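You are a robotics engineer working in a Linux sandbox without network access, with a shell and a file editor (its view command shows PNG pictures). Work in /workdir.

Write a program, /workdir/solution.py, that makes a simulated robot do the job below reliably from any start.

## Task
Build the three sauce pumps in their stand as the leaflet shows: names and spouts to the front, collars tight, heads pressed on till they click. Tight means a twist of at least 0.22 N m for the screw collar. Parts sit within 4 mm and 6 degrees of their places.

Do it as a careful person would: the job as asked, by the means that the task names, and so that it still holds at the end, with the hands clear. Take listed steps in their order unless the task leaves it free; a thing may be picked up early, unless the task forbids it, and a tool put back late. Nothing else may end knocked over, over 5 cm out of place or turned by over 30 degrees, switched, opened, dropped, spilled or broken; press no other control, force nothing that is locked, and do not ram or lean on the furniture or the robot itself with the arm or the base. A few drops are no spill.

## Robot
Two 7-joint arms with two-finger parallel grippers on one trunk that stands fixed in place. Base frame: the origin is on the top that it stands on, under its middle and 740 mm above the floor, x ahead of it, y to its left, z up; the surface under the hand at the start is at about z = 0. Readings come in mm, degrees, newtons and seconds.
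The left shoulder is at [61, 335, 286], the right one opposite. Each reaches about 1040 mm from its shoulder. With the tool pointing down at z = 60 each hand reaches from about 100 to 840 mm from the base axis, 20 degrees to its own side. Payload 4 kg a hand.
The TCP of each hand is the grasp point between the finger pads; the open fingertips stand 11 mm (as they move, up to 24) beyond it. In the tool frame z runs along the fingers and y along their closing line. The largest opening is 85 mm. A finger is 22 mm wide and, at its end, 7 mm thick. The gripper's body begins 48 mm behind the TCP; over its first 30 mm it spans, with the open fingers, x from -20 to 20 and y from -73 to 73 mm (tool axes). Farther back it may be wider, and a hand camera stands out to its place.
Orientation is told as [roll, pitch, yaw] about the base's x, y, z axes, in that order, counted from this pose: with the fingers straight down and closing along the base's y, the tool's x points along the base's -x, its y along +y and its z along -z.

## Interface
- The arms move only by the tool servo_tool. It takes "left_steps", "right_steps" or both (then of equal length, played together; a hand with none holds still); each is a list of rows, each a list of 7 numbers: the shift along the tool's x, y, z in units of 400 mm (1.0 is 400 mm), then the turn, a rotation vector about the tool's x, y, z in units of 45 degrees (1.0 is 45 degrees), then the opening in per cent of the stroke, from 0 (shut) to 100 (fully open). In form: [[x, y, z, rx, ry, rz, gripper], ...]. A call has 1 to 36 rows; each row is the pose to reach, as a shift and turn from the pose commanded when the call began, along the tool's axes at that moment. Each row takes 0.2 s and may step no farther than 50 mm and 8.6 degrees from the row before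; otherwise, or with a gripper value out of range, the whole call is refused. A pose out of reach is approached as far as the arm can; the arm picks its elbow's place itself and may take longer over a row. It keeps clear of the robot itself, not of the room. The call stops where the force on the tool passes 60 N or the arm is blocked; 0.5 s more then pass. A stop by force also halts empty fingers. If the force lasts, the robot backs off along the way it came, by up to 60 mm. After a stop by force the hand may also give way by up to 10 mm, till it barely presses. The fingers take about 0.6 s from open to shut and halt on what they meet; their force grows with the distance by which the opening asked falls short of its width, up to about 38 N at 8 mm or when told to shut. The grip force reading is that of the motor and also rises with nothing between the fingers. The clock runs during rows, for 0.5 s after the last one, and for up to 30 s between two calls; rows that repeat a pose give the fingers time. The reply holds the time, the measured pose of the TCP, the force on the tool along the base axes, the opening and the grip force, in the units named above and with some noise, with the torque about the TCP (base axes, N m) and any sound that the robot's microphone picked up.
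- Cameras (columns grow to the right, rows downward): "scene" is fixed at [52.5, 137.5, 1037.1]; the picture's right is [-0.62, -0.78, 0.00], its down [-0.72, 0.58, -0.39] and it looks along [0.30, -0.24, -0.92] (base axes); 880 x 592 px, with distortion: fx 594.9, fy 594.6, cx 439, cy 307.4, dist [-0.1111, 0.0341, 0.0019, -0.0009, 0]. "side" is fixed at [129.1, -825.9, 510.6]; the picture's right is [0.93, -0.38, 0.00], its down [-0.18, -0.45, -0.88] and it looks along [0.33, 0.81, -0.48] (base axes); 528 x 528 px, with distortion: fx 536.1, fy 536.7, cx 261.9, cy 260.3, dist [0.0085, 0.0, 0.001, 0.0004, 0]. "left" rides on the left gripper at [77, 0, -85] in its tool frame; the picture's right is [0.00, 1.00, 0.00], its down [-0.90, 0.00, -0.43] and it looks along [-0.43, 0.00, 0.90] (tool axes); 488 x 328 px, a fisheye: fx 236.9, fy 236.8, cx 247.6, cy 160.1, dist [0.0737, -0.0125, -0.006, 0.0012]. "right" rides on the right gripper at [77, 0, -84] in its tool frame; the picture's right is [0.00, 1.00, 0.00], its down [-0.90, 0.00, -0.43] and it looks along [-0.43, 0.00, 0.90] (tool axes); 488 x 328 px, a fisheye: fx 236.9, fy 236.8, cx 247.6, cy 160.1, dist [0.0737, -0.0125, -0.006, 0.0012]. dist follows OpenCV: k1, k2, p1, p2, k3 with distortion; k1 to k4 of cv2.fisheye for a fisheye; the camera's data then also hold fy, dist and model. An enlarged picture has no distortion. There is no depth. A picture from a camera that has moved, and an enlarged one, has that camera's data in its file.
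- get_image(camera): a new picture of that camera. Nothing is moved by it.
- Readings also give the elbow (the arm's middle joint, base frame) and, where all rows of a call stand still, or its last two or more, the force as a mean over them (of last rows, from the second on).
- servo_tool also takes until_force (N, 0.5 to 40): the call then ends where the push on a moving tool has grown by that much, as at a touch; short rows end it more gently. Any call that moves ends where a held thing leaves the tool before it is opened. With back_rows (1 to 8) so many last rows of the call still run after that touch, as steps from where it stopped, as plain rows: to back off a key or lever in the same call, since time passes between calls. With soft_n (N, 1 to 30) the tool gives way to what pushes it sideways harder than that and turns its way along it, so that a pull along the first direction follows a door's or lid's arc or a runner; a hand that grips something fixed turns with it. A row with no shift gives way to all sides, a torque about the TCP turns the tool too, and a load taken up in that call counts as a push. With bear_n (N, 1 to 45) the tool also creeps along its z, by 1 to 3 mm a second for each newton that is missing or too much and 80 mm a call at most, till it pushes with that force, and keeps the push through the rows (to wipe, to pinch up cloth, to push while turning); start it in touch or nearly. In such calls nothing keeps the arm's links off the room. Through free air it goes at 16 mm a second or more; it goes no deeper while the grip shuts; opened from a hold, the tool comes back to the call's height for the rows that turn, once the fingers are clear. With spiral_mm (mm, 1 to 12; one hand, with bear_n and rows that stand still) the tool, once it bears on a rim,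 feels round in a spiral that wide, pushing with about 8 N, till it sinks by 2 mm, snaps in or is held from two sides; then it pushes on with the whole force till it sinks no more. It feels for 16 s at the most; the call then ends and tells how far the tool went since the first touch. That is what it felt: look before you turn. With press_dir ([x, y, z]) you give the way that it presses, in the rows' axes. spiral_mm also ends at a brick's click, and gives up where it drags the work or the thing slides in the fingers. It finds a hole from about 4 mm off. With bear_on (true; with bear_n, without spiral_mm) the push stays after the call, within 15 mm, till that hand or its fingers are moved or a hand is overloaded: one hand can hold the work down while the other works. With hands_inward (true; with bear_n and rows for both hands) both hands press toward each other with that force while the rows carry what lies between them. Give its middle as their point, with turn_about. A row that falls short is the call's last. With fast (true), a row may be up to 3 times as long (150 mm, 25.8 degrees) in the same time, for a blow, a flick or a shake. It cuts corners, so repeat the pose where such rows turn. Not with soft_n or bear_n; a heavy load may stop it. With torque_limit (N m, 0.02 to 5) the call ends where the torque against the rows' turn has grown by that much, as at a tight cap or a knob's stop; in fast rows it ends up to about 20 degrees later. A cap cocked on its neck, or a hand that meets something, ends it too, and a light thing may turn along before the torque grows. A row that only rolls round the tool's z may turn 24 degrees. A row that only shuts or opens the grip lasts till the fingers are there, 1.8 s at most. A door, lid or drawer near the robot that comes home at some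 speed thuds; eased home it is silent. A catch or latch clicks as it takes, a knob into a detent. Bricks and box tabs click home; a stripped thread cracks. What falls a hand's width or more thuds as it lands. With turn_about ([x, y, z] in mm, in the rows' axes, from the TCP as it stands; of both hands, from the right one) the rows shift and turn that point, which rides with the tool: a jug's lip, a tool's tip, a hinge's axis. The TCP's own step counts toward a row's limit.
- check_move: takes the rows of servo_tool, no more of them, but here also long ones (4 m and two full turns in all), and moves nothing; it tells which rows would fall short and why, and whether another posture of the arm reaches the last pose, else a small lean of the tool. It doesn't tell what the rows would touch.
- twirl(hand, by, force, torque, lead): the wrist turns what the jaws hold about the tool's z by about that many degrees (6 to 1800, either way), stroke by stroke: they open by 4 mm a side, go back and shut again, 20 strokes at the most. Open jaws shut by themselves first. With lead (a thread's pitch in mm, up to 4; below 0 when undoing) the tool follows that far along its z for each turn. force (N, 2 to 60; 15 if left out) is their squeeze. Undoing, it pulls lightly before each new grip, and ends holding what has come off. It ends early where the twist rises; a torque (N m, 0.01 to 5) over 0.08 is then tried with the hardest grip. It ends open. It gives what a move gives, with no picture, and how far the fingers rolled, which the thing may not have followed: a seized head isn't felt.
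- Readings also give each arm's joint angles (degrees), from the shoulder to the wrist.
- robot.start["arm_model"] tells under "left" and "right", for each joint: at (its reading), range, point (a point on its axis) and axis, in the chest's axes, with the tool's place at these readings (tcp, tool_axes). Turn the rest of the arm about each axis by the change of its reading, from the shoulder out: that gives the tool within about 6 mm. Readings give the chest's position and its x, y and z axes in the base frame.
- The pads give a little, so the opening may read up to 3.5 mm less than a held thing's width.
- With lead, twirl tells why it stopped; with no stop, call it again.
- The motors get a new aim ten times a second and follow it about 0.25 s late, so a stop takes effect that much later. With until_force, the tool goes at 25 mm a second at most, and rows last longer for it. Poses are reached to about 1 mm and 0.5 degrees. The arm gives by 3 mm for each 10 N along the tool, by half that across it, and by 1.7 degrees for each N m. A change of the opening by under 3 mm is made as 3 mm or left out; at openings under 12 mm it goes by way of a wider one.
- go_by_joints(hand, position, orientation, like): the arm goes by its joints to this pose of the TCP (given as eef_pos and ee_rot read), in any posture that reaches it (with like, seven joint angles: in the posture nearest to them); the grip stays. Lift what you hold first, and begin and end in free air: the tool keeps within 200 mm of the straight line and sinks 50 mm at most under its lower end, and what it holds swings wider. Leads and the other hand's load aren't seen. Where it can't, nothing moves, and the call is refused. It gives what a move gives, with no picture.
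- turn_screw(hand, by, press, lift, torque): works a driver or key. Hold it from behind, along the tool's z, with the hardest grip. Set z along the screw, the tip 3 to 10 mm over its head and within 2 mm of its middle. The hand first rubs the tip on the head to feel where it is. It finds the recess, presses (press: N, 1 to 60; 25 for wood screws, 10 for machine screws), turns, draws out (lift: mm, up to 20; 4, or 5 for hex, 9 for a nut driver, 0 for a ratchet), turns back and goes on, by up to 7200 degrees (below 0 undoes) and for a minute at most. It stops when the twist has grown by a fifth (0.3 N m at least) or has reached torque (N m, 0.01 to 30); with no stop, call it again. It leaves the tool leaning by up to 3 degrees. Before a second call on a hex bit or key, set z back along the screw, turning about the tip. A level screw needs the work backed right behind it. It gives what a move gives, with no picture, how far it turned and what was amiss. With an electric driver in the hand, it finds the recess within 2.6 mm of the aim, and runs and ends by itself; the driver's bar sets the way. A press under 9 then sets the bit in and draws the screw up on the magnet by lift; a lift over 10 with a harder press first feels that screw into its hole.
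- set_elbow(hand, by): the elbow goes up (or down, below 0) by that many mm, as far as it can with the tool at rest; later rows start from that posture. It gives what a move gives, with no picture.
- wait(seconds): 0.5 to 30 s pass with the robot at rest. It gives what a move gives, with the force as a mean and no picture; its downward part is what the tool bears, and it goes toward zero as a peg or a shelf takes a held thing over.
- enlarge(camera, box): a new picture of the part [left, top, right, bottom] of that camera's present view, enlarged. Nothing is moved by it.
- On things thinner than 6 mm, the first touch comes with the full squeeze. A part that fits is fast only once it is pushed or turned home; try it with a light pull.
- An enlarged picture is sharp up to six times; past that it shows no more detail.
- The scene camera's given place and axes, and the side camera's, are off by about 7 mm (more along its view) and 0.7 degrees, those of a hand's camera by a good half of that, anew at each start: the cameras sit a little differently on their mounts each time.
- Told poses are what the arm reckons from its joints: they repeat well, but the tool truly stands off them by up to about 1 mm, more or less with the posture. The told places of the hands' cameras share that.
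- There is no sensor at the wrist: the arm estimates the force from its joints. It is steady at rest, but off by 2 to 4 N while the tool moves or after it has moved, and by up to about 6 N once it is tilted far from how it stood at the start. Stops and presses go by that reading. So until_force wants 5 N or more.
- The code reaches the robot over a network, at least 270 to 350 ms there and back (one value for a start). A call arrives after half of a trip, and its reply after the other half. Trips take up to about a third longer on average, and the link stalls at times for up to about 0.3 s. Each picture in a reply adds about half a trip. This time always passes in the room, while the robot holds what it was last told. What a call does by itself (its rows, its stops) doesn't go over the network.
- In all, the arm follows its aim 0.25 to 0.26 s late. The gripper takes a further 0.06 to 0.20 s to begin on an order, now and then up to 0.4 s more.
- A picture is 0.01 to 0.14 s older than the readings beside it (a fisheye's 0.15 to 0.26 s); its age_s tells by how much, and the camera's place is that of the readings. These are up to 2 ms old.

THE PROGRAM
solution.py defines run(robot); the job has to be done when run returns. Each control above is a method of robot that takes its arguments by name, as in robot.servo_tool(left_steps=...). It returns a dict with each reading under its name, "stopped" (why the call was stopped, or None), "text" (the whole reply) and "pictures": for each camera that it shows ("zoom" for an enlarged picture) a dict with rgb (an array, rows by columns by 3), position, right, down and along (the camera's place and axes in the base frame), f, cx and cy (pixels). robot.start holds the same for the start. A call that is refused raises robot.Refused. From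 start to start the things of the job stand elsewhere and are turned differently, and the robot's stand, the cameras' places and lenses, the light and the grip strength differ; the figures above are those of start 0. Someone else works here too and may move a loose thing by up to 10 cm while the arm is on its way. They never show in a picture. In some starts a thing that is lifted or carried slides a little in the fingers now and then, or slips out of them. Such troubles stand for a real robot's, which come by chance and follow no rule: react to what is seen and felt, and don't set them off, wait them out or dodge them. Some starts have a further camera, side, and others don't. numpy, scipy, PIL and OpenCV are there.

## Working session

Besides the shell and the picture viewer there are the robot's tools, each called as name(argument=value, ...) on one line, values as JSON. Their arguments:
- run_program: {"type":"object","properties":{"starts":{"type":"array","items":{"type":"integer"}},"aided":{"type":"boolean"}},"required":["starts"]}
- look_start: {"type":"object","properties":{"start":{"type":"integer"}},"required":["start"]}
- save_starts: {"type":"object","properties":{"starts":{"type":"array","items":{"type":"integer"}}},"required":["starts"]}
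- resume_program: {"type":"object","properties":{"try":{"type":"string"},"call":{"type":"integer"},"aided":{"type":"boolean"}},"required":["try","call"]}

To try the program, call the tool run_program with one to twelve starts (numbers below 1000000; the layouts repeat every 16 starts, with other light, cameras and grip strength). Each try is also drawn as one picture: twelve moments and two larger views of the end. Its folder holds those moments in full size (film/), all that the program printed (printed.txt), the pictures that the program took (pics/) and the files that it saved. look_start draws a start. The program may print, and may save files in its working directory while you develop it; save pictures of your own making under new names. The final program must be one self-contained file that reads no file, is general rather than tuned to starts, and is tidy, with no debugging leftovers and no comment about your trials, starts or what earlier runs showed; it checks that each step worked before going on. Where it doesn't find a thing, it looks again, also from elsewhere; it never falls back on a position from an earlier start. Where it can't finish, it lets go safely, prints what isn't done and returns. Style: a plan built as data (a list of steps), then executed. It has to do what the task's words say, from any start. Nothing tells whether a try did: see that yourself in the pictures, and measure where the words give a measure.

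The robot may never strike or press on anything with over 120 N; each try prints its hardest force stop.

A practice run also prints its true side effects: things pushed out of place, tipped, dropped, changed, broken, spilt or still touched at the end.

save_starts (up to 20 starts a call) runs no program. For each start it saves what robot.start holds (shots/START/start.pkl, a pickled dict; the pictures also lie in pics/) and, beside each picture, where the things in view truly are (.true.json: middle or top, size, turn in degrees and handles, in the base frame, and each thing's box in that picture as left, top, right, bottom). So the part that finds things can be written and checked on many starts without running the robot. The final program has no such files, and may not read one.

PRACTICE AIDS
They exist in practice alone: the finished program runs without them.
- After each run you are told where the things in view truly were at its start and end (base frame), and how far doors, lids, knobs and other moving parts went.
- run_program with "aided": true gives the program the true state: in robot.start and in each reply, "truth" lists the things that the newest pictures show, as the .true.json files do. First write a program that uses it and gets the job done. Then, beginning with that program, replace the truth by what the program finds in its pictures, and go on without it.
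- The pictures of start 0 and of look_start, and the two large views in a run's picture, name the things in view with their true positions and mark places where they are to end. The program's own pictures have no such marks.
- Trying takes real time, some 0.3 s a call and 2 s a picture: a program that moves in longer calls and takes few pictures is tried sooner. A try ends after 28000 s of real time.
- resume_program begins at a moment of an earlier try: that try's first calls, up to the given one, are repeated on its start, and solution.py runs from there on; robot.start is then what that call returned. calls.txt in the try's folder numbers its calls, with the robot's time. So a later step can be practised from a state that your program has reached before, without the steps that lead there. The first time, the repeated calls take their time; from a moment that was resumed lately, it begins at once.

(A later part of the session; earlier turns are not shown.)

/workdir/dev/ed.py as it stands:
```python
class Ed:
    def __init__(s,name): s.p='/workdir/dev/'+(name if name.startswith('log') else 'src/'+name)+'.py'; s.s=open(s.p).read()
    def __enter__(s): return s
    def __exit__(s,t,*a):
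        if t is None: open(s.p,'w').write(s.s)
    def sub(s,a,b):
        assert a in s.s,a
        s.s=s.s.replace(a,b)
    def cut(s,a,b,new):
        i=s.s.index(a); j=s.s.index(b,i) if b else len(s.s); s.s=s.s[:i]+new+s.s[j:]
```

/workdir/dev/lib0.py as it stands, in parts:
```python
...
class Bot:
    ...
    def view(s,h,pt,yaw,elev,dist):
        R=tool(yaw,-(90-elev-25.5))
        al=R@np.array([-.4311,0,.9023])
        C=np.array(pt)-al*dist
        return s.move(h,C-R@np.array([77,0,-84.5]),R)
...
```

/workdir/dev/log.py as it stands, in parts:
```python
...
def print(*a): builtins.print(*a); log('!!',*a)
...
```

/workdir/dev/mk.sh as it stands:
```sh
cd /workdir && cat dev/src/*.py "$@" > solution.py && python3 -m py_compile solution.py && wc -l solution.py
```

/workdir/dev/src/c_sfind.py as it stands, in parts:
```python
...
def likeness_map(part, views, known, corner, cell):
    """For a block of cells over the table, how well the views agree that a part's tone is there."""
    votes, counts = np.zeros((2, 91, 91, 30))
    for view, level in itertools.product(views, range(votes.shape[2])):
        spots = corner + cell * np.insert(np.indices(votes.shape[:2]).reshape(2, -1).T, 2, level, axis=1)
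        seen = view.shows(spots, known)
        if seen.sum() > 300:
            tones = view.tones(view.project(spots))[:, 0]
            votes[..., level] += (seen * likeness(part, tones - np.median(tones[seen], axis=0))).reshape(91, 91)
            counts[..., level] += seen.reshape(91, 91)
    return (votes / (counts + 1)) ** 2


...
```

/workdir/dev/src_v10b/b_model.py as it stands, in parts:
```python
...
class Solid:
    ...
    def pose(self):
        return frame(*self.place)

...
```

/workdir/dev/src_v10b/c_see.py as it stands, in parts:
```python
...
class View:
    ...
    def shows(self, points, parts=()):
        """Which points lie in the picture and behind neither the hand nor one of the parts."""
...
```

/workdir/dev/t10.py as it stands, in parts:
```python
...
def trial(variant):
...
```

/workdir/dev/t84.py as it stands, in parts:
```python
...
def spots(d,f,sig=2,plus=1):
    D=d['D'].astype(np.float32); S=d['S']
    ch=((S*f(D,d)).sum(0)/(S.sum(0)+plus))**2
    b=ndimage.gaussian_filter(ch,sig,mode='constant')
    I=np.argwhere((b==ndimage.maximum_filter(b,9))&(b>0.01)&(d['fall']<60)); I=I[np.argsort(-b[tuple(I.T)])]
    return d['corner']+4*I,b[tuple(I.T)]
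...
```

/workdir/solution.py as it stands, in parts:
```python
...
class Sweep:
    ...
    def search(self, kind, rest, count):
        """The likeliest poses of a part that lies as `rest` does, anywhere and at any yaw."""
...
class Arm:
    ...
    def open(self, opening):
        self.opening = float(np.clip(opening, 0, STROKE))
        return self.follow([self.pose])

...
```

```bash
cd /workdir; sed -n 1,370p dev/src/h_job.py
```

```text
# ------------------------------------------------------------------------------- the plan

@dataclass(frozen=True)
class Step:
    """One part of the leaflet: what it is, where it goes in the stand, and how it's made fast."""
    kind: str
    name: str
    pump: str
    place: tuple
    fastening: str = ""

    def __str__(self):
        return f"{self.pump} {self.kind}"


PUMPS = (("steak", -PITCH), ("chili", 0.0), ("mustard", PITCH))
LAYERS = (("crock", ""), ("barrel", ""), ("collar", "screw"), ("plunger", "push"), ("head", "push"))
PLAN = [*(Step(kind, sauce if kind == "crock" else kind, sauce, (POCKET_X, y, HOLDS[kind].seat), fastening)
          for kind, fastening in LAYERS for sauce, y in PUMPS),
        Step("pan", "pan", "drip", (RECESS_X, 0.0, RECESS_FLOOR))]

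# How each kind of part can lie on the table, and how a head is let go so that it tips over toward its foot.
RESTS = {"crock": (frame(), frame(z=28, pitch=90)),
         "barrel": (frame(), frame(z=3.9, pitch=78.2)),
         "collar": (frame(), frame(z=17, pitch=180), frame(z=23.6, pitch=90)),
         "plunger": (frame(), frame(z=6, pitch=90)),
         "head": (frame(), frame(z=13, roll=90) @ frame(yaw=-9), frame(z=13, roll=-90) @ frame(yaw=9),
                  frame(z=21, pitch=3.5, roll=180)),
         "pan": (frame(),)}
TIPPED = {"head": (*(frame(z=19.5, roll=roll) @ frame(z=-13.8) for roll in both_ways(35, 125)),
                   *(frame(z=13, roll=90 * sign) @ frame(yaw=60 * sign) for sign in (1, -1)))}

# How a part can shift between the pads: degrees of freedom, slides, swings, and by how much its fit must be better.
SLIPS = (((1, 2, 5), (0,), (0,), 0),
         ((0, 1, 2, 5), (0, -4, 4, -8, 8), (0,), 0.12),
         ((0, 1, 2, 4), (0, -6, 6), (0, -13, 13), 0.2))

GUIDES = {"barrel": "crock", "collar": "barrel", "plunger": "barrel", "head": "plunger"}
TIGHT_TORQUE, THREAD_PITCH = 0.3, 3.0
ASIDE, HEIGHT, ANGLE = 3.8, 2.8, 5.0  # how far a part may be from its seat
ATTEMPTS, SEEN, FAINTLY_SEEN = 8, 0.4, 0.32
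PARKING = {"left": 42, "right": -45}
SURVEY = {"left": (-50, -20, 10), "right": (-75, -45, -15, 15, 45, 75)}
ORBIT = ((55, 150, 100), (100, 200, 130), (150, 150, -10), (-150, 220, 30), (-100, 150, 110), (-55, 220, 40))


# ------------------------------------------------------------------------------ the bench

class Bench:
    """The arms and what is known of the table: finding things and getting about."""

    def __init__(self, robot):
        self.arms = [Arm(robot, side) for side in ("left", "right")]
        self.kit, self.worktop = [], np.empty((0, 3))

    @property
    def stand(self):
        return self.kit[0]

    def room(self, *without):
        away = [*without, *(arm.load for arm in self.arms)]
        return Room([part for part in self.kit if part not in away], self.worktop)

    def nearest_arm(self, spot):
        """The arm that has a spot most nearly in the middle of its reach, and the spot's bearing from it."""
        arm = min(self.arms, key=lambda arm: abs(norm(spot - SHOULDER[arm.side][:2]) - 420))
        return arm, polar(arm.side, frame(*spot) @ DOWN)[0]

    def park(self, arm):
        goal = around(arm.side, PARKING[arm.side], 420, 320)
        if norm((arm.pose - goal)[:3, 3]) > 20:
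            arm.travel(goal, self.room())

    def go(self, arm, goal):
        for other in self.arms:
            if other is not arm:
                self.park(other)
        arm.travel(goal, self.room())

    def vantages(self, arm, poses):
        """Those of some tool poses that are clear and easy to take, with their costs; earlier ones cost less."""
        room, body = self.room(), arm.body
        costs = [strain(arm.side, pose, body, room) + 4 * rank if room.gap(moved(pose, body)) >= 8 else np.inf
                 for rank, pose in enumerate(poses)]
        return [(cost, arm, pose) for cost, pose in zip(costs, poses) if cost < 65]

    def take(self, vantages):
        """Goes to the best of some vantages that can be reached; returns the arm that did, if any."""
        for _, arm, pose in sorted(vantages, key=lambda vantage: vantage[0])[:3]:
            with suppress(Blocked):
                self.go(arm, pose)
                return arm
        return None

    def peek(self, arm, tool, height):
        """Goes over a tool pose, set back so that the camera looks straight at what lies under it."""
        room = self.room()
        poses = [raised(tool, height) @ frame(height * max(-tool[2, 0], 0) - back) for back in (60, 45, 25, 0)]
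        poses = [raised(pose, max(room.lift(moved(pose, arm.body)), 0)) for pose in poses]
        if not self.take(self.vantages(arm, poses)):
            self.go(arm, poses[-1])

    def confront(self, arm, pose):
        """Goes where the camera looks at a thing from its front; tells whether it got there."""
        poses = [pose @ frame(yaw=skew) @ frame(out, 0, height, 180) @ DOWN
                 for out, height in ((70, 110), (30, 120), (60, 180), (-5, 140)) for skew in (0, 30, -30)]
        return self.take(self.vantages(arm, poses)) is not None

    def scan(self, radius=420):
        """Views of the whole table from high above."""
        views = []
        for arm in self.arms:
            for bearing in SURVEY[arm.side]:
                with suppress(Blocked):
                    self.go(arm, around(arm.side, bearing, radius, 320))
                    views += [arm.picture([30, 0, 260, 230]), arm.picture([228, 0, 458, 230])]
        return views

    def orbit(self, arm, centre):
        """Views of one spot from all round it."""
        bearing, views = polar(arm.side, frame(*centre) @ DOWN)[0], []
        for turn, height, back in ORBIT:
            poses = [frame(*centre, height + extra, bearing + turn) @ frame(-back) @ DOWN for extra in (0, 40, 80)]
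            if self.take(self.vantages(arm, poses)):
                views += [arm.look(moved(frame(*centre), rod(radius, 0, 20).cloud(30))) for radius in (150, 55)]
        return views

    def survey(self):
        """Finds the kit, and on the way how each camera sits on its hand."""
        for arm in self.arms:
            arm.straighten()
        for radius in (420, 340, 500):
            scanned = self.scan(radius)
            stand = find_stand(scanned)
            if stand.score > 0.22:
                break
        else:
            raise Setback("the stand is nowhere to be seen")
        self.kit, views = [stand, find_leaflet(stand, scanned)], []
        for arm in sorted(self.arms, key=lambda arm: norm(SHOULDER[arm.side] - stand.pose[:3, 3])):
            spoke = stand.pose[:2, 3] - [20, 0] - SHOULDER[arm.side][:2]
            centre = SHOULDER[arm.side][:2] + spoke * min(1, 540 / norm(spoke))
            close = self.orbit(arm, centre)
            marks = sorted((part for part in self.kit if part.kind not in ("leaflet", "plunger")),
                           key=lambda part: norm(part.pose[:2, 3] - centre))
            calibrate(arm.mount, marks[:3], close)
            views += close + [view for view in scanned if view.mount is arm.mount]
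            self.kit = find_kit(stand, views)
            fit([part for part in self.kit if part.kind not in ("leaflet", "plunger")],
                [view for view in views if view.mount is arm.mount], self.kit[1:2], (2, 1.5, 1), mount=arm.mount)
            fit(self.kit[:1] + self.kit[2:], views, self.kit[1:2], (2, 1.5, 1))
        self.worktop = np.vstack([part.cloud(100) for part in self.kit])

    def refit(self, part, views, spread=3.0, doubt=0.11):
        """Corrects a part's pose from close views; tells whether they show it. A tilt must fit better by doubt."""
        found = best_fit(part, views, self.kit, [start for pose in look_alikes(part) for start in near(pose, spread)])
        if part.kind in ROUND:
            found = best_fit(part, views, self.kit, [found.pose, *all_near(part.pose, 3.6)], reaches=(1.5, 1, 1))
        if len(views) > 1:
            overlap = lambda copy: sum(copy.share_in(other) for other in self.kit if other is not part)
            fits_in = lambda copy: overlap(copy) < 2 * overlap(part) + 0.2
            higher = best_fit(part, views, self.kit, [raised(found.pose, z) for z in (0, 4, -4)], fits_in,
                              freedom=UPRIGHT)
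            askew = best_fit(part, views, self.kit, tilted(found.pose), fits_in,
                             freedom=FREE, reaches=(6, 4, 2.5, 1.5, 1, 1))
            found = max((found, 0), (higher, 0.05), (askew, doubt), key=lambda pair: pair[0].score - pair[1])[0]
        seen = found.score > (FAINTLY_SEEN if is_faint(part) else SEEN)
        if seen:
            part.pose, part.score = found.pose, found.score
        return seen

    def lose(self, part, reason):
        part.score, part.misses = 0, (*part.misses, part.pose)
        raise Setback(reason)

    def seek(self, part, *places):
        """Finds a lost part, which may also be at one of some places."""
        last, doubtful = part.pose, (*places, *part.misses)
        for finds in self.sightings(part, places):
            finds.sort(key=lambda found: 0.25 * sum(norm((found.pose - pose)[:3, 3]) < 8 for pose in doubtful)
                       - found.score)
            for found in finds[:4]:
                part.pose = found.pose
                views = self.close_views(part)
                self.refit(part, views, 5)
                rolled = find_rolled(part, views, self.kit, self.room(part))
                if rolled.score > max(part.score, SEEN) + 0.05:
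                    part.pose, part.score = rolled.pose, rolled.score
                if part.score:
                    return
            part.pose = last
        raise Setback("it is nowhere to be seen")

    def sightings(self, part, places):
        """What may be a lost part: first round its last place, then on the stand, then on the whole table."""
        known, room = [other for other in self.kit if other is not part], self.room(part)
        rests = RESTS[part.kind] + (frame(z=RACKED),) * (part.kind == "plunger")

        def lying(centre, half, rests):
            sweep = Sweep(views, centre, half, STOCK[part.kind].cell)
            return [found for found in find(part.kind, sweep, known, rests) if found.name == part.name]

        views = self.overview(part.pose[:2, 3])
        yield [*find_at(part, views, known, [part.pose, *places]), *lying(part.pose[:2, 3], 170, rests),
               *find_fallen(part, views, known, room)]
        views += self.overview(self.stand.pose[:2, 3])
        ledges = [raised(rest, level) for level in LEDGES for rest in RESTS[part.kind]]
        yield [found for found in lying(self.stand.pose[:2, 3], 160, ledges) if room.bears(found)]
        views += self.scan(460)
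        yield lying(self.stand.pose[:2, 3], 540, rests)

    def close_views(self, part):
        """Views of a part from two sides."""
        middle, views = part.cloud(100).mean(0), []
        arm, bearing = self.nearest_arm(middle[:2])
        for turns in ((50, 20, -60), (130, 160, 90)):
            poses = [frame(*middle, bearing + turn) @ frame(-45, 0, height) @ DOWN
                     for height in (100, 150, 220) for turn in turns]
            if self.take(self.vantages(arm, poses)):
                views.append(arm.look(part.cloud(100)))
        return views

    def neighbours(self, part, reach):
        """The other parts that lie loose on the table within some reach of a part."""
        return [other for other in self.kit
                if other is not part and other.kind in HOLDS and other.cloud(8)[:, 2].min() < 3.5
                and norm(other.cloud(8)[:, None, :2] - part.cloud(8)[:, :2], axis=2).min() < reach]

    def take_stock(self, part):
        """Looks whether the parts round one still lie as they did; tells whether any was found elsewhere."""
        strays = [other for other in self.neighbours(part, 130) if not self.refit(other, self.close_views(other), 5)]
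        for other in strays:
            other.score = 0
            with suppress(Setback):
                self.seek(other)
        return any(other.score for other in strays)

    def seek_stand(self):
        """Finds the stand anew, and with it what has been built in it."""
        views = self.overview(self.stand.pose[:2, 3])
        built = [part for part in self.kit[1:] if part.kind in HOLDS and part.pose[2, 3] > 4
                 and norm((part.pose - self.stand.pose)[:2, 3]) < 110]
        starts = [self.stand.pose, find_stand(views, self.stand.pose[:2, 3], 280).pose]
        found = best_fit(self.stand, views, [], starts, reaches=(6, 4, 2, 1.5, 1))
        for part in [*built, self.stand]:
            part.pose = found.pose @ inv(self.stand.pose) @ part.pose
        self.stand.score = found.score

    def overview(self, spot):
        """Views of a spot and its surroundings from three sides."""
        arm, bearing = self.nearest_arm(spot)
        radius, arm.opening, views = norm(spot - SHOULDER[arm.side][:2]), STROKE, []
        for turn in (50, 130, -90):
            poses = [around(arm.side, bearing, reach, height, turn) for height in (230, 320)
                     for reach in (np.clip(radius, 300, 620), np.clip(radius, 350, 500))]
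            if self.take(self.vantages(arm, poses)):
                views += [arm.picture([40, 0, 280, 240]), arm.picture([208, 0, 448, 240])]
        return views

    def find_name(self, crock):
        """Looks at a crock's faces and turns its frame so that x points out of the one with the name."""
        arms = sorted(self.arms, key=lambda arm: abs(norm(crock.pose[:2, 3] - SHOULDER[arm.side][:2]) - 430))
        strokes = np.full(4, np.nan)
        for arm in arms:
            arm.opening = STROKE
            faces = {quarter: crock.pose @ frame(yaw=90 * quarter) for quarter in np.flatnonzero(np.isnan(strokes))}
            for quarter in sorted(faces, key=lambda q: polar(arm.side, faces[q] @ frame(70, 0, 100, 180) @ DOWN)[5]):
                if self.confront(arm, faces[quarter]):
                    view = arm.look(crock.cloud(100))
                    if not self.refit(crock, [view]):
                        self.lose(crock, "it is not where it was")
                    strokes[quarter] = lettering(crock.pose @ frame(yaw=90 * quarter), view, self.kit)
            seen = np.sort(strokes[~np.isnan(strokes)])
            if len(seen) > 1 and seen[-1] > max(2 * seen[-2], 0.13):
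                crock.pose = crock.pose @ frame(yaw=90 * np.nanargmax(strokes))
                return True
        return False


# -------------------------------------------------------------------------------- the job

@dataclass(frozen=True, eq=False)
class Way:
    """A way to carry a part: with which arm, gripped how, and to which pose."""
    cost: float
    arm: Arm
    width: float
    opening: float
    grasp: np.ndarray
    goal: np.ndarray


class Job(Bench):
    """Carries out the plan."""

    def __init__(self, robot):
        super().__init__(robot)
        self.parts, self.named, self.fast, self.tried = {}, set(), set(), []

    def persist(self, title, action, *arguments):
        """Does something, with fresh attempts after setbacks; tells whether it is done."""
        self.tried = []
        for _ in range(ATTEMPTS):
            try:
                action(*arguments)
                return True
            except Setback as setback:
                print(f"{title}: {setback}")
        return False

    def attempt(self, step):
        part = self.part_for(step)
        self.let_go()
        if self.stand.score == 0:
            self.seek_stand()
        if part.score == 0:
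            self.seek(part, raised(self.seat(step), HOLDS[part.kind].perch))
            self.named.discard(part)
            self.fast.discard(step)
        if part.kind == "crock" and part not in self.named:
            self.stand_up(part)
            if not self.find_name(part):
                self.move_aside(part)
                raise Setback("its name can't be made out where it stood")
            self.named.add(part)
        if step not in self.fast and not self.is_in(step):
            way = self.handy_way(part, lambda part: alike(part.kind, self.seat(step)))
            self.pick(part, way)
            self.set_in(step, way.arm, inv(self.seat(step)) @ way.goal)
        if step.fastening and step not in self.fast:
            getattr(self, step.fastening)(step)
            self.fast.add(step)
        self.check(step)

    def part_for(self, step):
        if step not in self.parts:
            spare = [part for part in self.kit if part.name == step.name and part not in self.parts.values()]
            if not spare:
                spare = [Part(step.kind, self.stand.pose.copy(), name=step.name)]
                self.kit += spare
            self.parts[step] = min(spare, key=lambda part: norm((part.pose - self.stand.pose)[:2, 3]))
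        return self.parts[step]

    def guide(self, step):
        """The part that takes this step's part."""
        return next((part for other, part in self.parts.items()
                     if (other.pump, other.kind) == (step.pump, GUIDES.get(step.kind))), self.stand)

    def seat(self, step):
        """Where a step's part belongs: in the stand, on the axis of the part that takes it."""
        pose, guide = self.stand.pose @ frame(*step.place), self.guide(step)
        if guide is not self.stand:
            pose[:2, 3] = moved(guide.pose, np.array([0, 0, max(solid.z1 for solid in guide.solids)]))[:2]
        return pose

    def misfit(self, step):
        """How far a step's part is from its seat: sideways, in height, and by angle."""
        seats = alike(step.kind, self.seat(step)) + alike(step.kind, self.stand.pose @ frame(*step.place))
        error = min((motion_of(inv(seat) @ self.parts[step].pose) for seat in seats), key=norm)
        return norm(error[:2]), error[2], norm(error[3:6 if SYMMETRY[step.kind] else 5])

    def is_in(self, step):
        aside, height, angle = self.misfit(step)
        straight = lean_of(self.parts[step].pose) < 10 if step.kind == "head" else angle < ANGLE
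        return aside < ASIDE and height < HOLDS[step.kind].perch + HEIGHT and straight

    # Picking up
```

```bash
cd /workdir; sed -n 371,730p dev/src/h_job.py
```

```text
    def ways(self, part, goals, *makeshifts):
        """The ways to carry a part to one of some goals, the best first."""
        room, ways = self.room(part), []
        for arm, hold in itertools.product(self.arms, (HOLDS[part.kind], *makeshifts)):
            idle = norm((arm.pose - self.stand.pose)[:2, 3]) / 100
            for cost, opening, grasp, goal in transfers(arm.side, part, hold, goals, room):
                again = sum(other is arm and np.trace((part.pose @ grasp)[:3, :3].T @ tool[:3, :3]) > 2.6
                            for other, tool in self.tried)
                ways.append(Way(cost + idle + 25 * again, arm, hold.width, opening, grasp, goal))
        return sorted(ways, key=lambda way: way.cost)

    def passable(self, part, ways):
        """The first of some ways on which the arm has room to carry the part, if there is one."""
        room = self.room(part)
        for way in ways[:30]:
            body = np.vstack([cloud_of(gripper(round(way.width)), 12),
                              moved(inv(way.grasp), cloud_of(part.solids, 12))])
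            goal = raised(way.goal @ way.grasp, HOLDS[part.kind].entry + 24)
            if route(way.arm.side, part.pose @ way.grasp, goal, room, body, SLIDE, 0, CARRYING_STEP):
                return way
        return None

    def free_places(self, part, rests):
        """Poses for a part on open table, within easy reach of an arm."""
        room, places = self.room(part), []
        spots = np.array(list(itertools.product(range(180, 520, 20), range(-760, 400, 20))), float)
        reach = np.array([np.abs(norm(spots - SHOULDER[arm.side][:2], axis=1) - 420) for arm in self.arms])
        merit = (np.minimum(room.space(spots), 130) - 0.25 * reach.min(0)
                 - 0.05 * norm(spots - part.pose[:2, 3], axis=1))
        for _ in range(3):
            spot = spots[np.argmax(merit)]
            merit[norm(spots - spot, axis=1) < 80] = -np.inf
            for rest, yaw in itertools.product(rests, range(0, 360, 30)):
                middle = replace(part, pose=rest).cloud(100).mean(0)
                place = frame(*spot, yaw=yaw) @ frame(*-middle[:2]) @ rest
                if room.gap(replace(part, pose=place).cloud(8) * [1, 1, 0] + [0, 0, 2]) >= 8:
                    places.append(place)
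        return places

    def carry(self, part, way):
        self.pick(part, way)
        self.put_down(way.arm, way.goal)

    def make_room(self):
        """Moves the heads that the growing pumps would hem in to open table, while that is easy."""
        poses, later = {part: part.pose for part in self.kit}, {}
        for step in PLAN:
            part = self.part_for(step)
            if step.kind == "head" and part.score:
                later[part] = self.outlook(part, part.pose, lambda part: alike("head", self.seat(step)))
            part.pose = self.seat(step)
        for part in self.kit:
            part.pose = poses.get(part, self.stand.pose)
        for part in later:
            if later[part] > 15 + self.outlook(part, part.pose, self.upright_places):
                self.persist("moving a head aside", self.move_aside, part)

    def upright_places(self, part):
        return self.free_places(part, [frame()])

    def move_aside(self, part):
        self.let_go()
        if part.score == 0:
            self.seek(part)
        self.carry(part, self.handy_way(part, self.upright_places))

    def stand_up(self, part):
        """Sets a part that has fallen over on its foot again."""
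        if lean_of(part.pose) > 8:
            self.carry(part, self.handy_way(part, self.upright_places))

    def handy_way(self, part, goals_of):
        """The best way to one of a part's goals; if there is none, it is freed or laid down anew till there is."""
        for _ in range(6):
            way = self.passable(part, self.ways(part, goals_of(part)))
            if way:
                return way
            tipped = [pose for pose in TIPPED.get(part.kind, ()) if lean_of(pose) < lean_of(part.pose) - 30]
            places = self.free_places(part, [*RESTS[part.kind], *tipped])
            ways = self.ways(part, places, *(hold for kind, hold in MAKESHIFTS if kind == part.kind))
            distinct = {id(way.goal): way for way in reversed(ways)}.values()
            ways = sorted(distinct, key=lambda way: way.cost + self.outlook(part, way.goal, goals_of))
            way = self.passable(part, ways)
            if way:
                self.carry(part, way)
            elif not (self.take_stock(part) or self.clear_round(part)):
                self.nudge(part)
            if part.score == 0:
                self.seek(part)
        raise Setback("it does not come to lie handily")

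    def clear_round(self, part):
        """Carries off a part that crowds this one; tells whether there was one."""
        for other in self.neighbours(part, 25):
            way = self.passable(other, self.ways(other, self.free_places(other, RESTS[other.kind])))
            if way:
                self.carry(other, way)
                return True
        return False

    def nudge(self, part):
        """Slides a part that no hand can grip toward open table, with the shut fingertips."""
        before, after, part.score = self.room(), self.room(part), 0
        options = [(cost, arm, start, end) for arm in self.arms
                   for cost, start, end in pushes(arm.side, part, before, after) if cost < np.inf]
        if not options:
            raise Setback("no hand can take it as it lies")
        _, arm, start, end = min(options, key=lambda option: option[0])
        arm.open(0)
        self.go(arm, raised(start, 45))
        arm.align(start, 20)
        if arm.lower(start) < 2.5:
            arm.line(end, 5, until_force=10)
            part.pose = frame(*(arm.pose - start)[:2, 3]) @ part.pose
        arm.shift([0, 0, 50])
        arm.opening = STROKE

    def outlook(self, part, pose, goals_of):
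        """The cost of carrying a part to one of its goals from another pose."""
        here, part.pose = part.pose, pose
        ways = self.ways(part, goals_of(part))
        part.pose = here
        return ways[0].cost if ways else 1000 + 5 * lean_of(pose)

    def pick(self, part, way):
        arm, grasp, before = way.arm, way.grasp, part.pose
        self.tried.append((arm, part.pose @ grasp))
        arm.opening = way.opening
        self.peek(arm, part.pose @ grasp, 60)
        views = [arm.look(part.cloud(100))]
        seen = self.refit(part, views, 5)
        if seen:
            arm.travel(raised(part.pose @ grasp, 45), self.room(part))
            views.append(arm.look(part.cloud(100)))
        if not (seen and self.refit(part, views)):
            self.tried.pop()
            self.lose(part, "it is not where it was")
        if norm(motion_of(inv(before) @ part.pose)) > 9:
            self.tried.pop()
            raise Setback("it lies otherwise than it seemed")
        tool, part.tone = part.pose @ grasp, tint(part, views, self.kit)
        arm.align(tool, 16)
        if arm.lower(tool) < 2.5:
            arm.open(0)
            if max(way.width - 3.5, 1) < arm.width < way.width + 3.5:
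                error = (inv(tool) @ arm.pose)[:3, 3]
                arm.load, arm.grasp = part, grasp @ frame(error[0], 0, error[2])
                part.pose = arm.pose @ inv(arm.grasp)
                return self.draw_out(arm)
            arm.open(way.opening)
        arm.shift([0, 0, 50])
        self.take_stock(part)
        raise Setback("the fingers did not close on it")

    # Setting down

    def set_in(self, step, arm, turn):
        hold, guide = HOLDS[step.kind], self.guide(step)
        tool = lambda back=0.0: self.seat(step) @ frame(back) @ turn @ arm.grasp
        left = lambda: (arm.pose - tool())[2, 3]
        for trial in range(3):
            self.peek(arm, tool(hold.run_up), hold.entry + 20)
            view = arm.look(guide.cloud(100))
            if not self.refit(guide, [view], 2) and view.shows(guide.cloud(6), [arm.load]).mean() > 0.2:
                self.stand.score = 0
                raise Setback(f"the {guide.kind} is not where it was")
            arm.travel(raised(tool(hold.run_up), hold.entry + 24), self.room())
            self.mend_grasp(arm, 0.4 if trial else 1)
            arm.align(tool(), hold.entry + 2)
            arm.lower(tool(), 3)
            if step.fastening == "push" and left() < hold.entry + 3:
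                self.start_push(step, arm, tool())
            elif left() > hold.snag and not self.mend_grasp(arm):
                arm.feel_round()
            if left() < hold.loose:
                return self.release(arm, raised(self.seat(step) @ turn, max(left(), 0)))
            print(f"{step}: it stops {left():.0f} mm over its seat")
            arm.shift([0, 0, hold.entry + 20 - left()])
            self.draw_out(arm)
        raise Setback("it does not go in")

    def draw_out(self, arm):
        """Takes a held pan that lies under the spouts out to the front, where it can be lifted."""
        hold, points = HOLDS[arm.load.kind], moved(inv(self.stand.pose @ frame(RECESS_X)), arm.load.cloud(100))
        if hold.run_up and (np.abs(points.mean(0)[:2]) < (45, 230)).all():
            arm.shift([0, 0, max(hold.seat + hold.entry + 16 - points[:, 2].min(), 0)])
            arm.shift(self.stand.pose[:3, 0] * max(hold.run_up - 18 - points[:, 0].min(), 0))

    def start_push(self, step, arm, tool):
        """Presses a held part in. If it gives no way to a light push, it may stand on the rim."""
        left, clicked = arm.press(tool, 24)
        if not clicked and left > HOLDS[step.kind].perch:
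            arm.feel_round()
        if not clicked and left > 1.5:
            clicked = arm.press(tool, 45)[1]
        if clicked:
            self.fast.add(step)

    def mend_grasp(self, arm, caution=1.0):
        """Looks whether the load has sunk, slid or swung between the pads, and allows for that."""
        part, closing = arm.load, arm.pose[:3, 1]
        pads = frame(*moved(arm.pose, np.array([0, 0, fingertip(arm.width) - 8])),
                     yaw=np.degrees(np.arctan2(-closing[0], closing[1])))
        corners = part.cloud(100)
        view = arm.look(np.vstack([corners, corners - [0, 0, SLIDE]]))
        best, deepest = replace(part, score=-1), int(corners[:, 2].max() - pads[2, 3]) + 10
        for freedom, slides, swings, doubt in SLIPS:
            starts = [pads @ frame(slide, 0, -sink, pitch=swing) @ inv(pads) @ part.pose
                      for sink, slide, swing in itertools.product(range(0, deepest, 3), slides, swings)]
            found = best_fit(part, [view], [], starts, freedom=freedom, axes=pads, reaches=(3, 2, 1.5, 1, 1),
                             allowed=lambda copy: (copy.cloud(100) - corners).mean(0)[2] < 6)
            best = max(best, replace(found, score=found.score - doubt), key=lambda copy: copy.score)
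        slid = norm(best.cloud(100) - corners, axis=1).max() > caution * HOLDS[part.kind].blur
        if slid:
            part.pose, arm.grasp = best.pose, inv(best.pose) @ arm.pose
        return slid

    def put_down(self, arm, goal):
        self.go(arm, raised(goal @ arm.grasp, SLIDE + 14))
        self.mend_grasp(arm)
        arm.align(goal @ arm.grasp, 6)
        arm.lower(goal @ arm.grasp, 2)
        part = arm.load
        self.release(arm, goal)
        if abs(arm.pose[2, 1]) > 0.5:
            arm.line(arm.pose @ frame(z=-25))
        if abs(arm.pose[2, 1]) > 0.5 or (part.kind in TIPPED and lean_of(goal) > 8):
            part.score = 0
        arm.shift([0, 0, 45])

    def release(self, arm, resting):
        arm.load.pose, arm.load = resting, None
        arm.open(arm.width + 9)

    def let_go(self):
        """Sets what a hand still holds down on the table."""
        for arm in (arm for arm in self.arms if arm.load is not None):
            room, hand = self.room(), cloud_of(gripper(round(arm.width + 8)), 10)
            places = sorted(self.free_places(arm.load, RESTS[arm.load.kind]), key=lambda goal: (
                strain(arm.side, goal @ arm.grasp, hand, room) + lean_of(goal)
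                + arm.distance(goal @ arm.grasp) / 20))
            for goal in places[:12:3]:
                with suppress(Blocked):
                    self.put_down(arm, goal)
                    break
            else:
                raise Setback("there is no way to put it down")

    # Making fast

    def upright_tool(self, step, height, opening, turns=ALL_ROUND):
        """An arm and its tool pose straight over a step's seat, as near as may be to how it stands."""
        room, hand, ways = self.room(self.parts[step]), cloud_of(gripper(round(opening)), 10), []
        for arm, turn in itertools.product(self.arms, turns):
            tool = self.seat(step) @ frame(z=height, yaw=turn) @ DOWN
            change = motion_of(inv(arm.pose) @ tool)
            ways.append((strain(arm.side, tool, hand, room, 30) + norm(change[:3]) / 20 + norm(change[3:]) / 10,
                         arm, tool))
        cost, arm, tool = min(ways, key=lambda way: way[0])
        if cost == np.inf:
            raise Setback("no hand can get at it")
        return arm, tool

    def screw(self, step):
        hold, collar = HOLDS["collar"], self.parts[step]
        arm, tool = self.upright_tool(step, hold.lowest + fingertip(hold.width), hold.width + 12)
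        tool = raised(tool, np.clip(self.misfit(step)[1], 0, hold.perch))
        arm.opening = hold.width + 12
        if arm.distance(tool) > 12:
            self.go(arm, raised(tool, 40))
        arm.line(tool, 5, until_force=8)
        arm.line(tool)
        for _ in range(3):
            stopped = arm.call("twirl", hand=arm.side, by=900, force=20, torque=TIGHT_TORQUE, lead=THREAD_PITCH)
            arm.opening = arm.width
            if stopped:
                break
        collar.pose = self.seat(step)
        if "torque" not in (stopped or ""):
            raise Setback(f"it does not come tight: {stopped}")

    def push(self, step):
        """Presses a part home with the shut fingertips."""
        hold = HOLDS[step.kind]
        arm, tool = self.upright_tool(step, hold.height + fingertip(0), 0)
        self.go(arm, raised(tool, hold.perch + 18))
        arm.open(0)
        arm.align(tool, hold.perch + 4)
        arm.lower(tool, 3)
        left = arm.press(tool, 50)[0]
        arm.shift([0, 0, 25])
        arm.opening = STROKE / 2
        self.parts[step].pose[2, 3] = step.place[2] + max(left, 0)
        if left > 2:
            raise Setback(f"it stays {left:.0f} mm from home")

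    def true_up(self, step):
        """Grips a head as it sits on its pump, and turns it till it is upright with its spout to the front."""
        hold, head, seat = HOLDS["head"], self.parts[step], self.seat(step)
        height, opening, askew = hold.lowest + fingertip(hold.width), hold.width + 12, yaw_of(inv(seat) @ head.pose)
        arm, tool = self.upright_tool(step, height, opening, (askew, askew + 180))
        grasp, arm.opening = inv(seat @ frame(yaw=askew)) @ tool, opening
        self.go(arm, raised(head.pose @ grasp, 30))
        arm.align(head.pose @ grasp, 4)
        arm.lower(head.pose @ grasp)
        arm.open(0)
        head.pose = frame(*head.pose[:3, 3], yaw_of(seat))
        arm.line(head.pose @ grasp)
        arm.open(opening)

    # Checking

    def measure(self, step):
        """Looks at a part from two places; returns its misfit. The pan's height shows only from the front."""
        part = self.parts[step]
        arm, tool = self.upright_tool(step, max(HOLDS[step.kind].height, 150 * (step.kind == "pan")) + 40, 60)
        if step.kind != "pan" or not self.confront(arm, self.seat(step)):
            self.go(arm, tool)
        views = [arm.look(part.cloud(100))]
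        self.peek(arm, tool, 20)
        views.append(arm.look(part.cloud(100)))
        seen = self.refit(part, views, doubt=0) if step.kind == "head" else self.refit(part, views)
        if not seen or (step.kind == "pan" and tint(part, views)[0] > STOCK["pan"].light[1]):
            self.lose(part, "it is not seen in its place")
        return self.misfit(step)

    def check(self, step):
        aside, height, angle = self.measure(step)
        for _ in range(2):
            if step.kind == "head" and self.is_in(step) and height < HEIGHT and angle > 3:
                self.true_up(step)
                aside, height, angle = self.measure(step)
        if height > HEIGHT:
            self.fast.discard(step)
        if aside > ASIDE or abs(height) > HEIGHT or angle > ANGLE:
            raise Setback(f"it sits {aside:.0f} mm aside, {height:.0f} mm high and {angle:.0f} degrees off")

    def withdraw(self):
        self.let_go()
        for arm in self.arms:
            self.park(arm)


def run(robot):
    job, todo = Job(robot), list(PLAN)
    if job.persist("finding the kit", job.survey):
        job.make_room()
        while todo and job.persist(todo[0], job.attempt, todo[0]):
            todo.pop(0)
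    job.persist("clearing the hands", job.withdraw)
    print("Not done: " + ", ".join(map(str, todo)) if todo else "All three pumps are built.")
```

```bash
cd /workdir/dev; cat > e100.py <<'EOF'
from ed import Ed
with Ed('c_sfind') as e:
    e.sub('''    """For a block of cells over the table, how well the views agree that a part's tone is there."""
''','''    """For a block of cells over the table, how well the views agree that a part's tone is there.

    A line of sight doesn't count if it ends on a known thing other than the stand, which is the first of them.
    """
''')
    e.sub('''        seen = view.shows(spots, known)
        if seen.sum() > 300:''','''        eye = view.pose[:3, 3]
        ends = eye + (spots - eye) * eye[2] / (eye[2] - spots[0, 2])
        seen = view.shows(ends, known[1:]) & view.shows(spots, known[:1])
        if seen.sum() > 300:''')
EOF
python e100.py && cd .. && sh dev/mk.sh && cd dev && (OMP_NUM_THREADS=1 timeout 500 python t76.py 0 > /tmp/a0.txt 2>&1 & OMP_NUM_THREADS=1 timeout 500 python t76.py 1 > /tmp/a1.txt 2>&1; wait; cat /tmp/a0.txt /tmp/a1.txt); cat x7.py; cat log.py
```

```text
1922 solution.py
037_start113 head xyz [ 466.12 -405.3   102.92] yaw -93.3 lean 0.0 score 0.50 1 tone [-0.53 -0.09  0.14] true (436, -402, 27)
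  spot [ 446.12 -385.3    22.  ] 0.383 fall 16
  spot [ 422.12 -421.3    38.  ] 0.171 fall 12
  spot [ 434.12 -401.3    98.  ] 0.162 fall 92
  spot [ 410.12 -569.3    18.  ] 0.043 fall 18
  spot [ 526.12 -349.3    26.  ] 0.038 fall 26
  spot [ 374.12 -469.3    46.  ] 0.018 fall 20
  spot [ 470.12 -581.3   102.  ] 0.016 fall 102
  cand [ 441. -396.   24.] head xyz [ 457.41 -388.07   19.78] yaw -121.5 lean 92.1 score 0.50 tone [-0.53 -0.09  0.14] share 0.00 True
  cand [ 428. -424.   43.] head xyz [ 434.66 -436.32   55.28] yaw 75.6 lean 100.7 score 0.28 tone [-0.53 -0.09  0.14] share 0.02 False
  cand [ 411. -571.   20.] head xyz [ 427.32 -567.73   28.76] yaw 168.9 lean 138.8 score 0.32 tone [-0.53 -0.09  0.14] share 0.37 False
  35 s
037_start122 head xyz [ 330.37 -477.05  129.3 ] yaw 97.3 lean 0.0 score 0.50 1 tone [-0.64 -0.13  0.16] true (335, -455, 20)
  spot [ 342.37 -477.05   26.  ] 0.489 fall 20
  spot [ 390.37 -421.05   50.  ] 0.054 fall 24
  spot [ 398.37 -429.05   90.  ] 0.045 fall 64
  spot [ 254.37 -481.05   14.  ] 0.044 fall -57
  spot [ 326.37 -589.05   10.  ] 0.026 fall 10
  spot [ 198.37 -413.05   14.  ] 0.025 fall 14
  spot [ 166.37 -325.05   82.  ] 0.018 fall 64
  cand [ 340. -462.   18.] head xyz [ 340.53 -476.68   30.05] yaw 106.2 lean 157.4 score 0.40 tone [-0.64 -0.13  0.16] share 0.10 True
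  cand [ 385. -427.   63.] head xyz [ 374.67 -424.38   47.41] yaw 13.8 lean 93.2 score 0.31 tone [-0.64 -0.13  0.16] share 0.00 False
  cand [ 261. -473.   22.] head xyz [ 253.24 -457.43   15.72] yaw -28.2 lean 89.9 score 0.07 tone [-0.64 -0.13  0.16] share 0.00 False
  38 s
037_start113 collar xyz [ 437.58 -307.79  103.31] yaw 90.0 lean 0.0 score 0.50 1 tone [-0.46 -0.14  0.13] true (449, -307, 24)
  spot [ 437.58 -315.79   30.  ] 0.514 fall 24
  spot [ 449.58 -379.79   22.  ] 0.211 fall 16
  spot [ 421.58 -419.79   34.  ] 0.091 fall 8
  spot [ 425.58 -379.79   94.  ] 0.057 fall 81
  spot [ 321.58 -267.79   10.  ] 0.019 fall 10
  spot [ 265.58 -407.79   10.  ] 0.016 fall 10
  spot [ 365.58 -295.79   34.  ] 0.008 fall 8
  cand [ 445. -308.   24.] collar xyz [ 440.7  -308.09   17.34] yaw 0.0 lean 31.8 score 0.67 tone [-0.46 -0.14  0.13] share 0.02 True
  cand [ 442. -393.   31.] collar xyz [ 448.43 -397.5    32.31] yaw -32.9 lean 101.1 score 0.27 tone [-0.46 -0.14  0.13] share 0.03 False
  cand [ 424. -425.   55.] collar xyz [ 416.66 -424.75   54.33] yaw -0.5 lean 86.1 score 0.40 tone [-0.46 -0.14  0.13] share 0.00 True
  32 s
037_start111 head xyz [377.68 -72.37 133.11] yaw -158.6 lean 0.0 score 0.50 1 tone [-0.44 -0.09  0.17] true None
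  spot [397.68 -60.37  26.  ] 0.545 fall 20
  spot [301.68  99.63  62.  ] 0.162 fall 62
  spot [ 265.68 -168.37   10.  ] 0.061 fall 10
  spot [ 429.68 -148.37   10.  ] 0.057 fall 10
  spot [301.68  15.63   6.  ] 0.042 fall 6
  spot [345.68 -24.37  98.  ] 0.033 fall 98
  spot [441.68  87.63  50.  ] 0.016 fall 24
  cand [399. -61.  36.] head xyz [401.52 -61.41  17.69] yaw 8.9 lean 64.7 score 0.40 tone [-0.44 -0.09  0.17] share 0.00 True
  cand [ 278. -163.   41.] head xyz [ 292.91 -158.01   51.69] yaw -162.0 lean 67.8 score 0.37 tone [-0.44 -0.09  0.17] share 0.00 True
  cand [ 432. -150.   40.] head xyz [ 430.07 -137.58   53.16] yaw -31.1 lean 91.9 score 0.30 tone [-0.44 -0.09  0.17] share 0.06 False
  35 s
RNG=np.random.default_rng()
def cycle(job,part,n):
    S=job.stand.pose
    def goals(part):
        out=[]
        for _ in range(12):
            spot=S@frame(RNG.uniform(15,70),RNG.uniform(-120,120),RNG.uniform(90,135))
            out+=[spot@frame(yaw=y) for y in (range(0,360,45) if part.kind in ROUND else (RNG.uniform(-100,100),))]
            if job.ways(part,out): break
        return out
    if part.score==0: job.seek(part)
    way=job.passable(part,job.ways(part,goals(part)))
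    if not way: raise Setback('no test way')
    job.pick(part,way); arm=way.arm; job.go(arm,way.goal@arm.grasp)
    step=frame(*(S[:3,:3]@[RNG.uniform(-12,0),RNG.uniform(-20,20),0]))@arm.pose
    arm.load=None; arm.opening=arm.width+4; arm.follow([arm.pose,step]); arm.shift([0,0,30])
    part.pose=way.goal; part.score=0
    print('TEST DROP',n,part.kind,'at',(inv(S)@part.pose)[:3,3].round())
def rescue(job,part):
    job.let_go()
    if part.score==0: job.seek(part)
    L=inv(job.stand.pose)@part.pose; log('  lies at',moved(inv(job.stand.pose),part.cloud(3).mean(0)),'x',L[:3,0].round(2),'z',L[:3,2].round(2))
    if job.room(part).gap(part.cloud(8)*[1,1,0]+[0,0,2])>=14 and abs(part.cloud(3)[:,2].min())<4: return log('  open table')
    job.carry(part,job.handy_way(part,job.upright_places))
    job.refit(part,job.close_views(part))
def _run(robot):
    job=Job(robot); job.persist('kit',job.survey)
    for s in PLAN[:3]: job.persist(s,job.attempt,s)
    globals()['ATTEMPTS']=3
    parts={k:[p for p in job.kit if p.kind==k] for k in ('head','plunger','collar','barrel')}
    for n,k in enumerate(('plunger','head','collar','head','plunger','barrel','head','plunger')):
        if not parts[k]: continue
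        part=parts[k].pop()
        if job.persist('drop %d'%n,cycle,job,part,n):
            print('  RESCUE',n,k,job.persist('rescue %d'%n,rescue,job,part))
    job.persist('end',job.withdraw)


# ---- DEV LOGGING
import pickle, time, builtins, traceback
LOG=open('log.txt','w'); T0=time.time()
def log(*a): builtins.print(*a,file=LOG,flush=True)
def print(*a): builtins.print(*a); log('!!',*a)
np.set_printoptions(precision=1,suppress=True,linewidth=200)
TRUTH=[[]]; OUT=[]; STACK=[]; NC=[0]
KN={'pump stand':'stand','pump barrel':'barrel','pump plunger':'plunger','screw collar':'collar','pump head':'head','drip pan':'pan'}
def tr(part):
    c=[t for t in TRUTH[0] or [] if KN.get(t['name'],'crock')==part.kind]
    if not c: return ''
    mid=moved(part.pose,np.array({'head':[24,0,10.5]}.get(part.kind,[0,0,part.cloud(100)[:,2].max()*0+max(s.z1 for s in part.solids)/2])))
    t=min(c,key=lambda t:norm(np.array(t['centre'])-mid))
    return ' | true-est %s dyaw %.0f tilt %s z %s'%(np.array(t['centre'])-mid,wrap(t['yaw']-90-yaw_of(part.pose)),t['tilt'],t['foot_top_z'])
def pp(p): return '%s %s yaw %.1f lean %.1f sc %.2f'%(p.name,p.pose[:3,3],yaw_of(p.pose),lean_of(p.pose),p.score)+tr(p)
_call=Arm.call
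def call(s,control,**k):
    NC[0]+=1
    r=_call(s,control,**k); rows=k.get(s.side+'_steps')
    log('   #%d'%NC[0],s.side[0],'/'.join(STACK[-2:]),control[:5],len(rows) if rows else '',{a:b for a,b in k.items() if 'steps' not in a and a!='hand'} or '','t %.0f'%s.readings['t'],s.reading('eef_pos'),s.reading('ee_rot'),'F',s.reading('contact_force'),'w',s.width,'q',s.reading('joint angles').round().astype(int),(r or '')[:150])
    ex=[l for l in s.readings['text'].split('\n') if not l.startswith(('left_','right_','t:','chest','truth','stopped in')) and 'joints allow' not in l and not l.endswith('as the arm can: row 1')]
    if ex: log('        ',str(ex)[:400])
    return r
Arm.call=call
def picture(s,box):
    NC[0]+=1
    r=s.robot.enlarge(camera=s.side,box=[int(v) for v in box]); p=r['pictures']['zoom']; TRUTH[0]=r.get('truth')
    q=dict(p); q['rgb']=cv2.imencode('.jpg',p['rgb'],[1,97,cv2.IMWRITE_JPEG_SAMPLING_FACTOR,cv2.IMWRITE_JPEG_SAMPLING_FACTOR_444])[1]
    OUT.append(dict(n=NC[0],tag='/'.join(STACK),side=s.side,pic=q,tool=s.pose,width=s.width,truth=r.get('truth'),mount=s.mount.copy(),kit=[(p.kind,p.name,p.pose.copy()) for p in JOB[0].kit]))
    log('   #%d'%NC[0],'picture',len(OUT)-1,'f %.0f'%p['f'])
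    return View(p,s.mount,s.pose,s.width)
Arm.picture=picture
JOB=[None]
_si=Setback.__init__
def si(s,*a): _si(s,*a); log('  setback',*a)
Setback.__init__=si
def wrapm(cls,name,after=None):
    f=getattr(cls,name)
    def g(s,*a,**k):
        STACK.append(name)
        if cls is not Arm: JOB[0]=s
        try: r=f(s,*a,**k)
        finally: STACK.pop()
        if after: after(s,r,*a)
        return r
    setattr(cls,name,g)
def a_survey(s,r):
    TRUTH[0]=s.arms[0].robot.start.get('truth')
    for a in s.arms: log('mount',a.side,motion_of(a.mount).round(2).tolist())
    for p in s.kit: log('kit',pp(p))
wrapm(Bench,'survey',a_survey)
wrapm(Bench,'refit',lambda s,r,p,v,*a:log('  refit',(STACK or [''])[-1],len(v),r,pp(p)))
wrapm(Bench,'seek',lambda s,r,p,*a:log('  seek',pp(p)))
wrapm(Bench,'find_name',lambda s,r,p:log('  named',r,pp(p)))
_fr=find_rolled
def find_rolled(*a):
    r=_fr(*a); log('  rolled',pp(r)); return r
_let=lettering
def lettering(*a):
    r=_let(*a); log('  strokes %.3f'%r); return r
wrapm(Job,'handy_way',lambda s,r,p,g:log('  way',r.arm.side,'cost %.0f lean %.0f turn %.0f'%(r.cost,180-lean_of(r.grasp),yaw_of(r.grasp@DOWN))))
wrapm(Job,'check',lambda s,r,st:log('  misfit',np.array(s.misfit(st))))
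for n in ('orbit','scan','peek','overview','park','close_views','take_stock'): wrapm(Bench,n)
for n in ('pick','set_in','put_down','screw','push','true_up','nudge','clear_round'): wrapm(Job,n)
wrapm(Job,'mend_grasp',lambda s,r,a,*k:log('  inhand',r,pp(a.load)))
for n in ('align','straighten'): wrapm(Arm,n)
for n in ('lower','press'): wrapm(Arm,n,lambda s,r,*a:log('  ->',r))
_perf=Job.persist
def perf(s,title,*a):
    log('==== STEP',title,'real %.0f'%(time.time()-T0)); return _perf(s,title,*a)
Job.persist=perf
_run=_first=run
def run(robot):
    try: _run(robot)
    except Exception: print(traceback.format_exc())
    import resource; log('end real %.0f cpu %.0f mem %d'%(time.time()-T0,time.process_time(),resource.getrusage(0).ru_maxrss//1024))
    pickle.dump(dict(views=OUT,truth=robot.start.get('truth')),open('data.pkl','wb'))
```

```bash
cd /workdir; awk 'length>120{print FILENAME": "FNR}' solution.py; python3 -m pyflakes solution.py 2>&1 | head; python3 - <<'EOF'
import ast,re,builtins
s=open('/workdir/solution.py').read(); t=ast.parse(s)
defs=set()
for n in ast.walk(t):
    if isinstance(n,(ast.FunctionDef,ast.ClassDef)): defs.add(n.name)
for n in t.body:
    if isinstance(n,ast.Assign):
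        for x in ast.walk(n):
            if isinstance(x,ast.Name) and isinstance(x.ctx,ast.Store): defs.add(x.id)
    if isinstance(n,ast.ClassDef):
        for m in n.body:
            if isinstance(m,(ast.Assign,ast.AnnAssign)):
                for x in ast.walk(m):
                    if isinstance(x,ast.Name) and isinstance(x.ctx,ast.Store): defs.add(x.id)
    if isinstance(n,(ast.Import,ast.ImportFrom)):
        for a in n.names: defs.add(a.asname or a.name)
print('once only:',[d for d in defs if len(re.findall(r'\b'+d+r'\b',s))<2])
stored={x.id for x in ast.walk(t) if isinstance(x,ast.Name) and isinstance(x.ctx,ast.Store)}|{a.arg for a in ast.walk(t) if isinstance(a,ast.arg)}|defs|set(dir(builtins))|{h.name for h in ast.walk(t) if isinstance(h,ast.ExceptHandler)}
print('undefined:',{x.id for x in ast.walk(t) if isinstance(x,ast.Name) and x.id not in stored})
print([l for l in s.split('\n') if re.search(r'\b(truth|pickle|debug|TODO|open\(\'|trial[s ])',l)])
EOF
cp solution.py dev/solution_v11.py; rm -rf dev/src_v11; cp -r dev/src dev/src_v11; md5sum solution.py
```

```text
python3.13: No module named pyflakes
once only: ['run', '__str__']
undefined: set()
['        for trial in range(3):', '            self.mend_grasp(arm, 0.4 if trial else 1)']
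fea13b2d3e5ae66d5df45ef0c65c2629  solution.py
```

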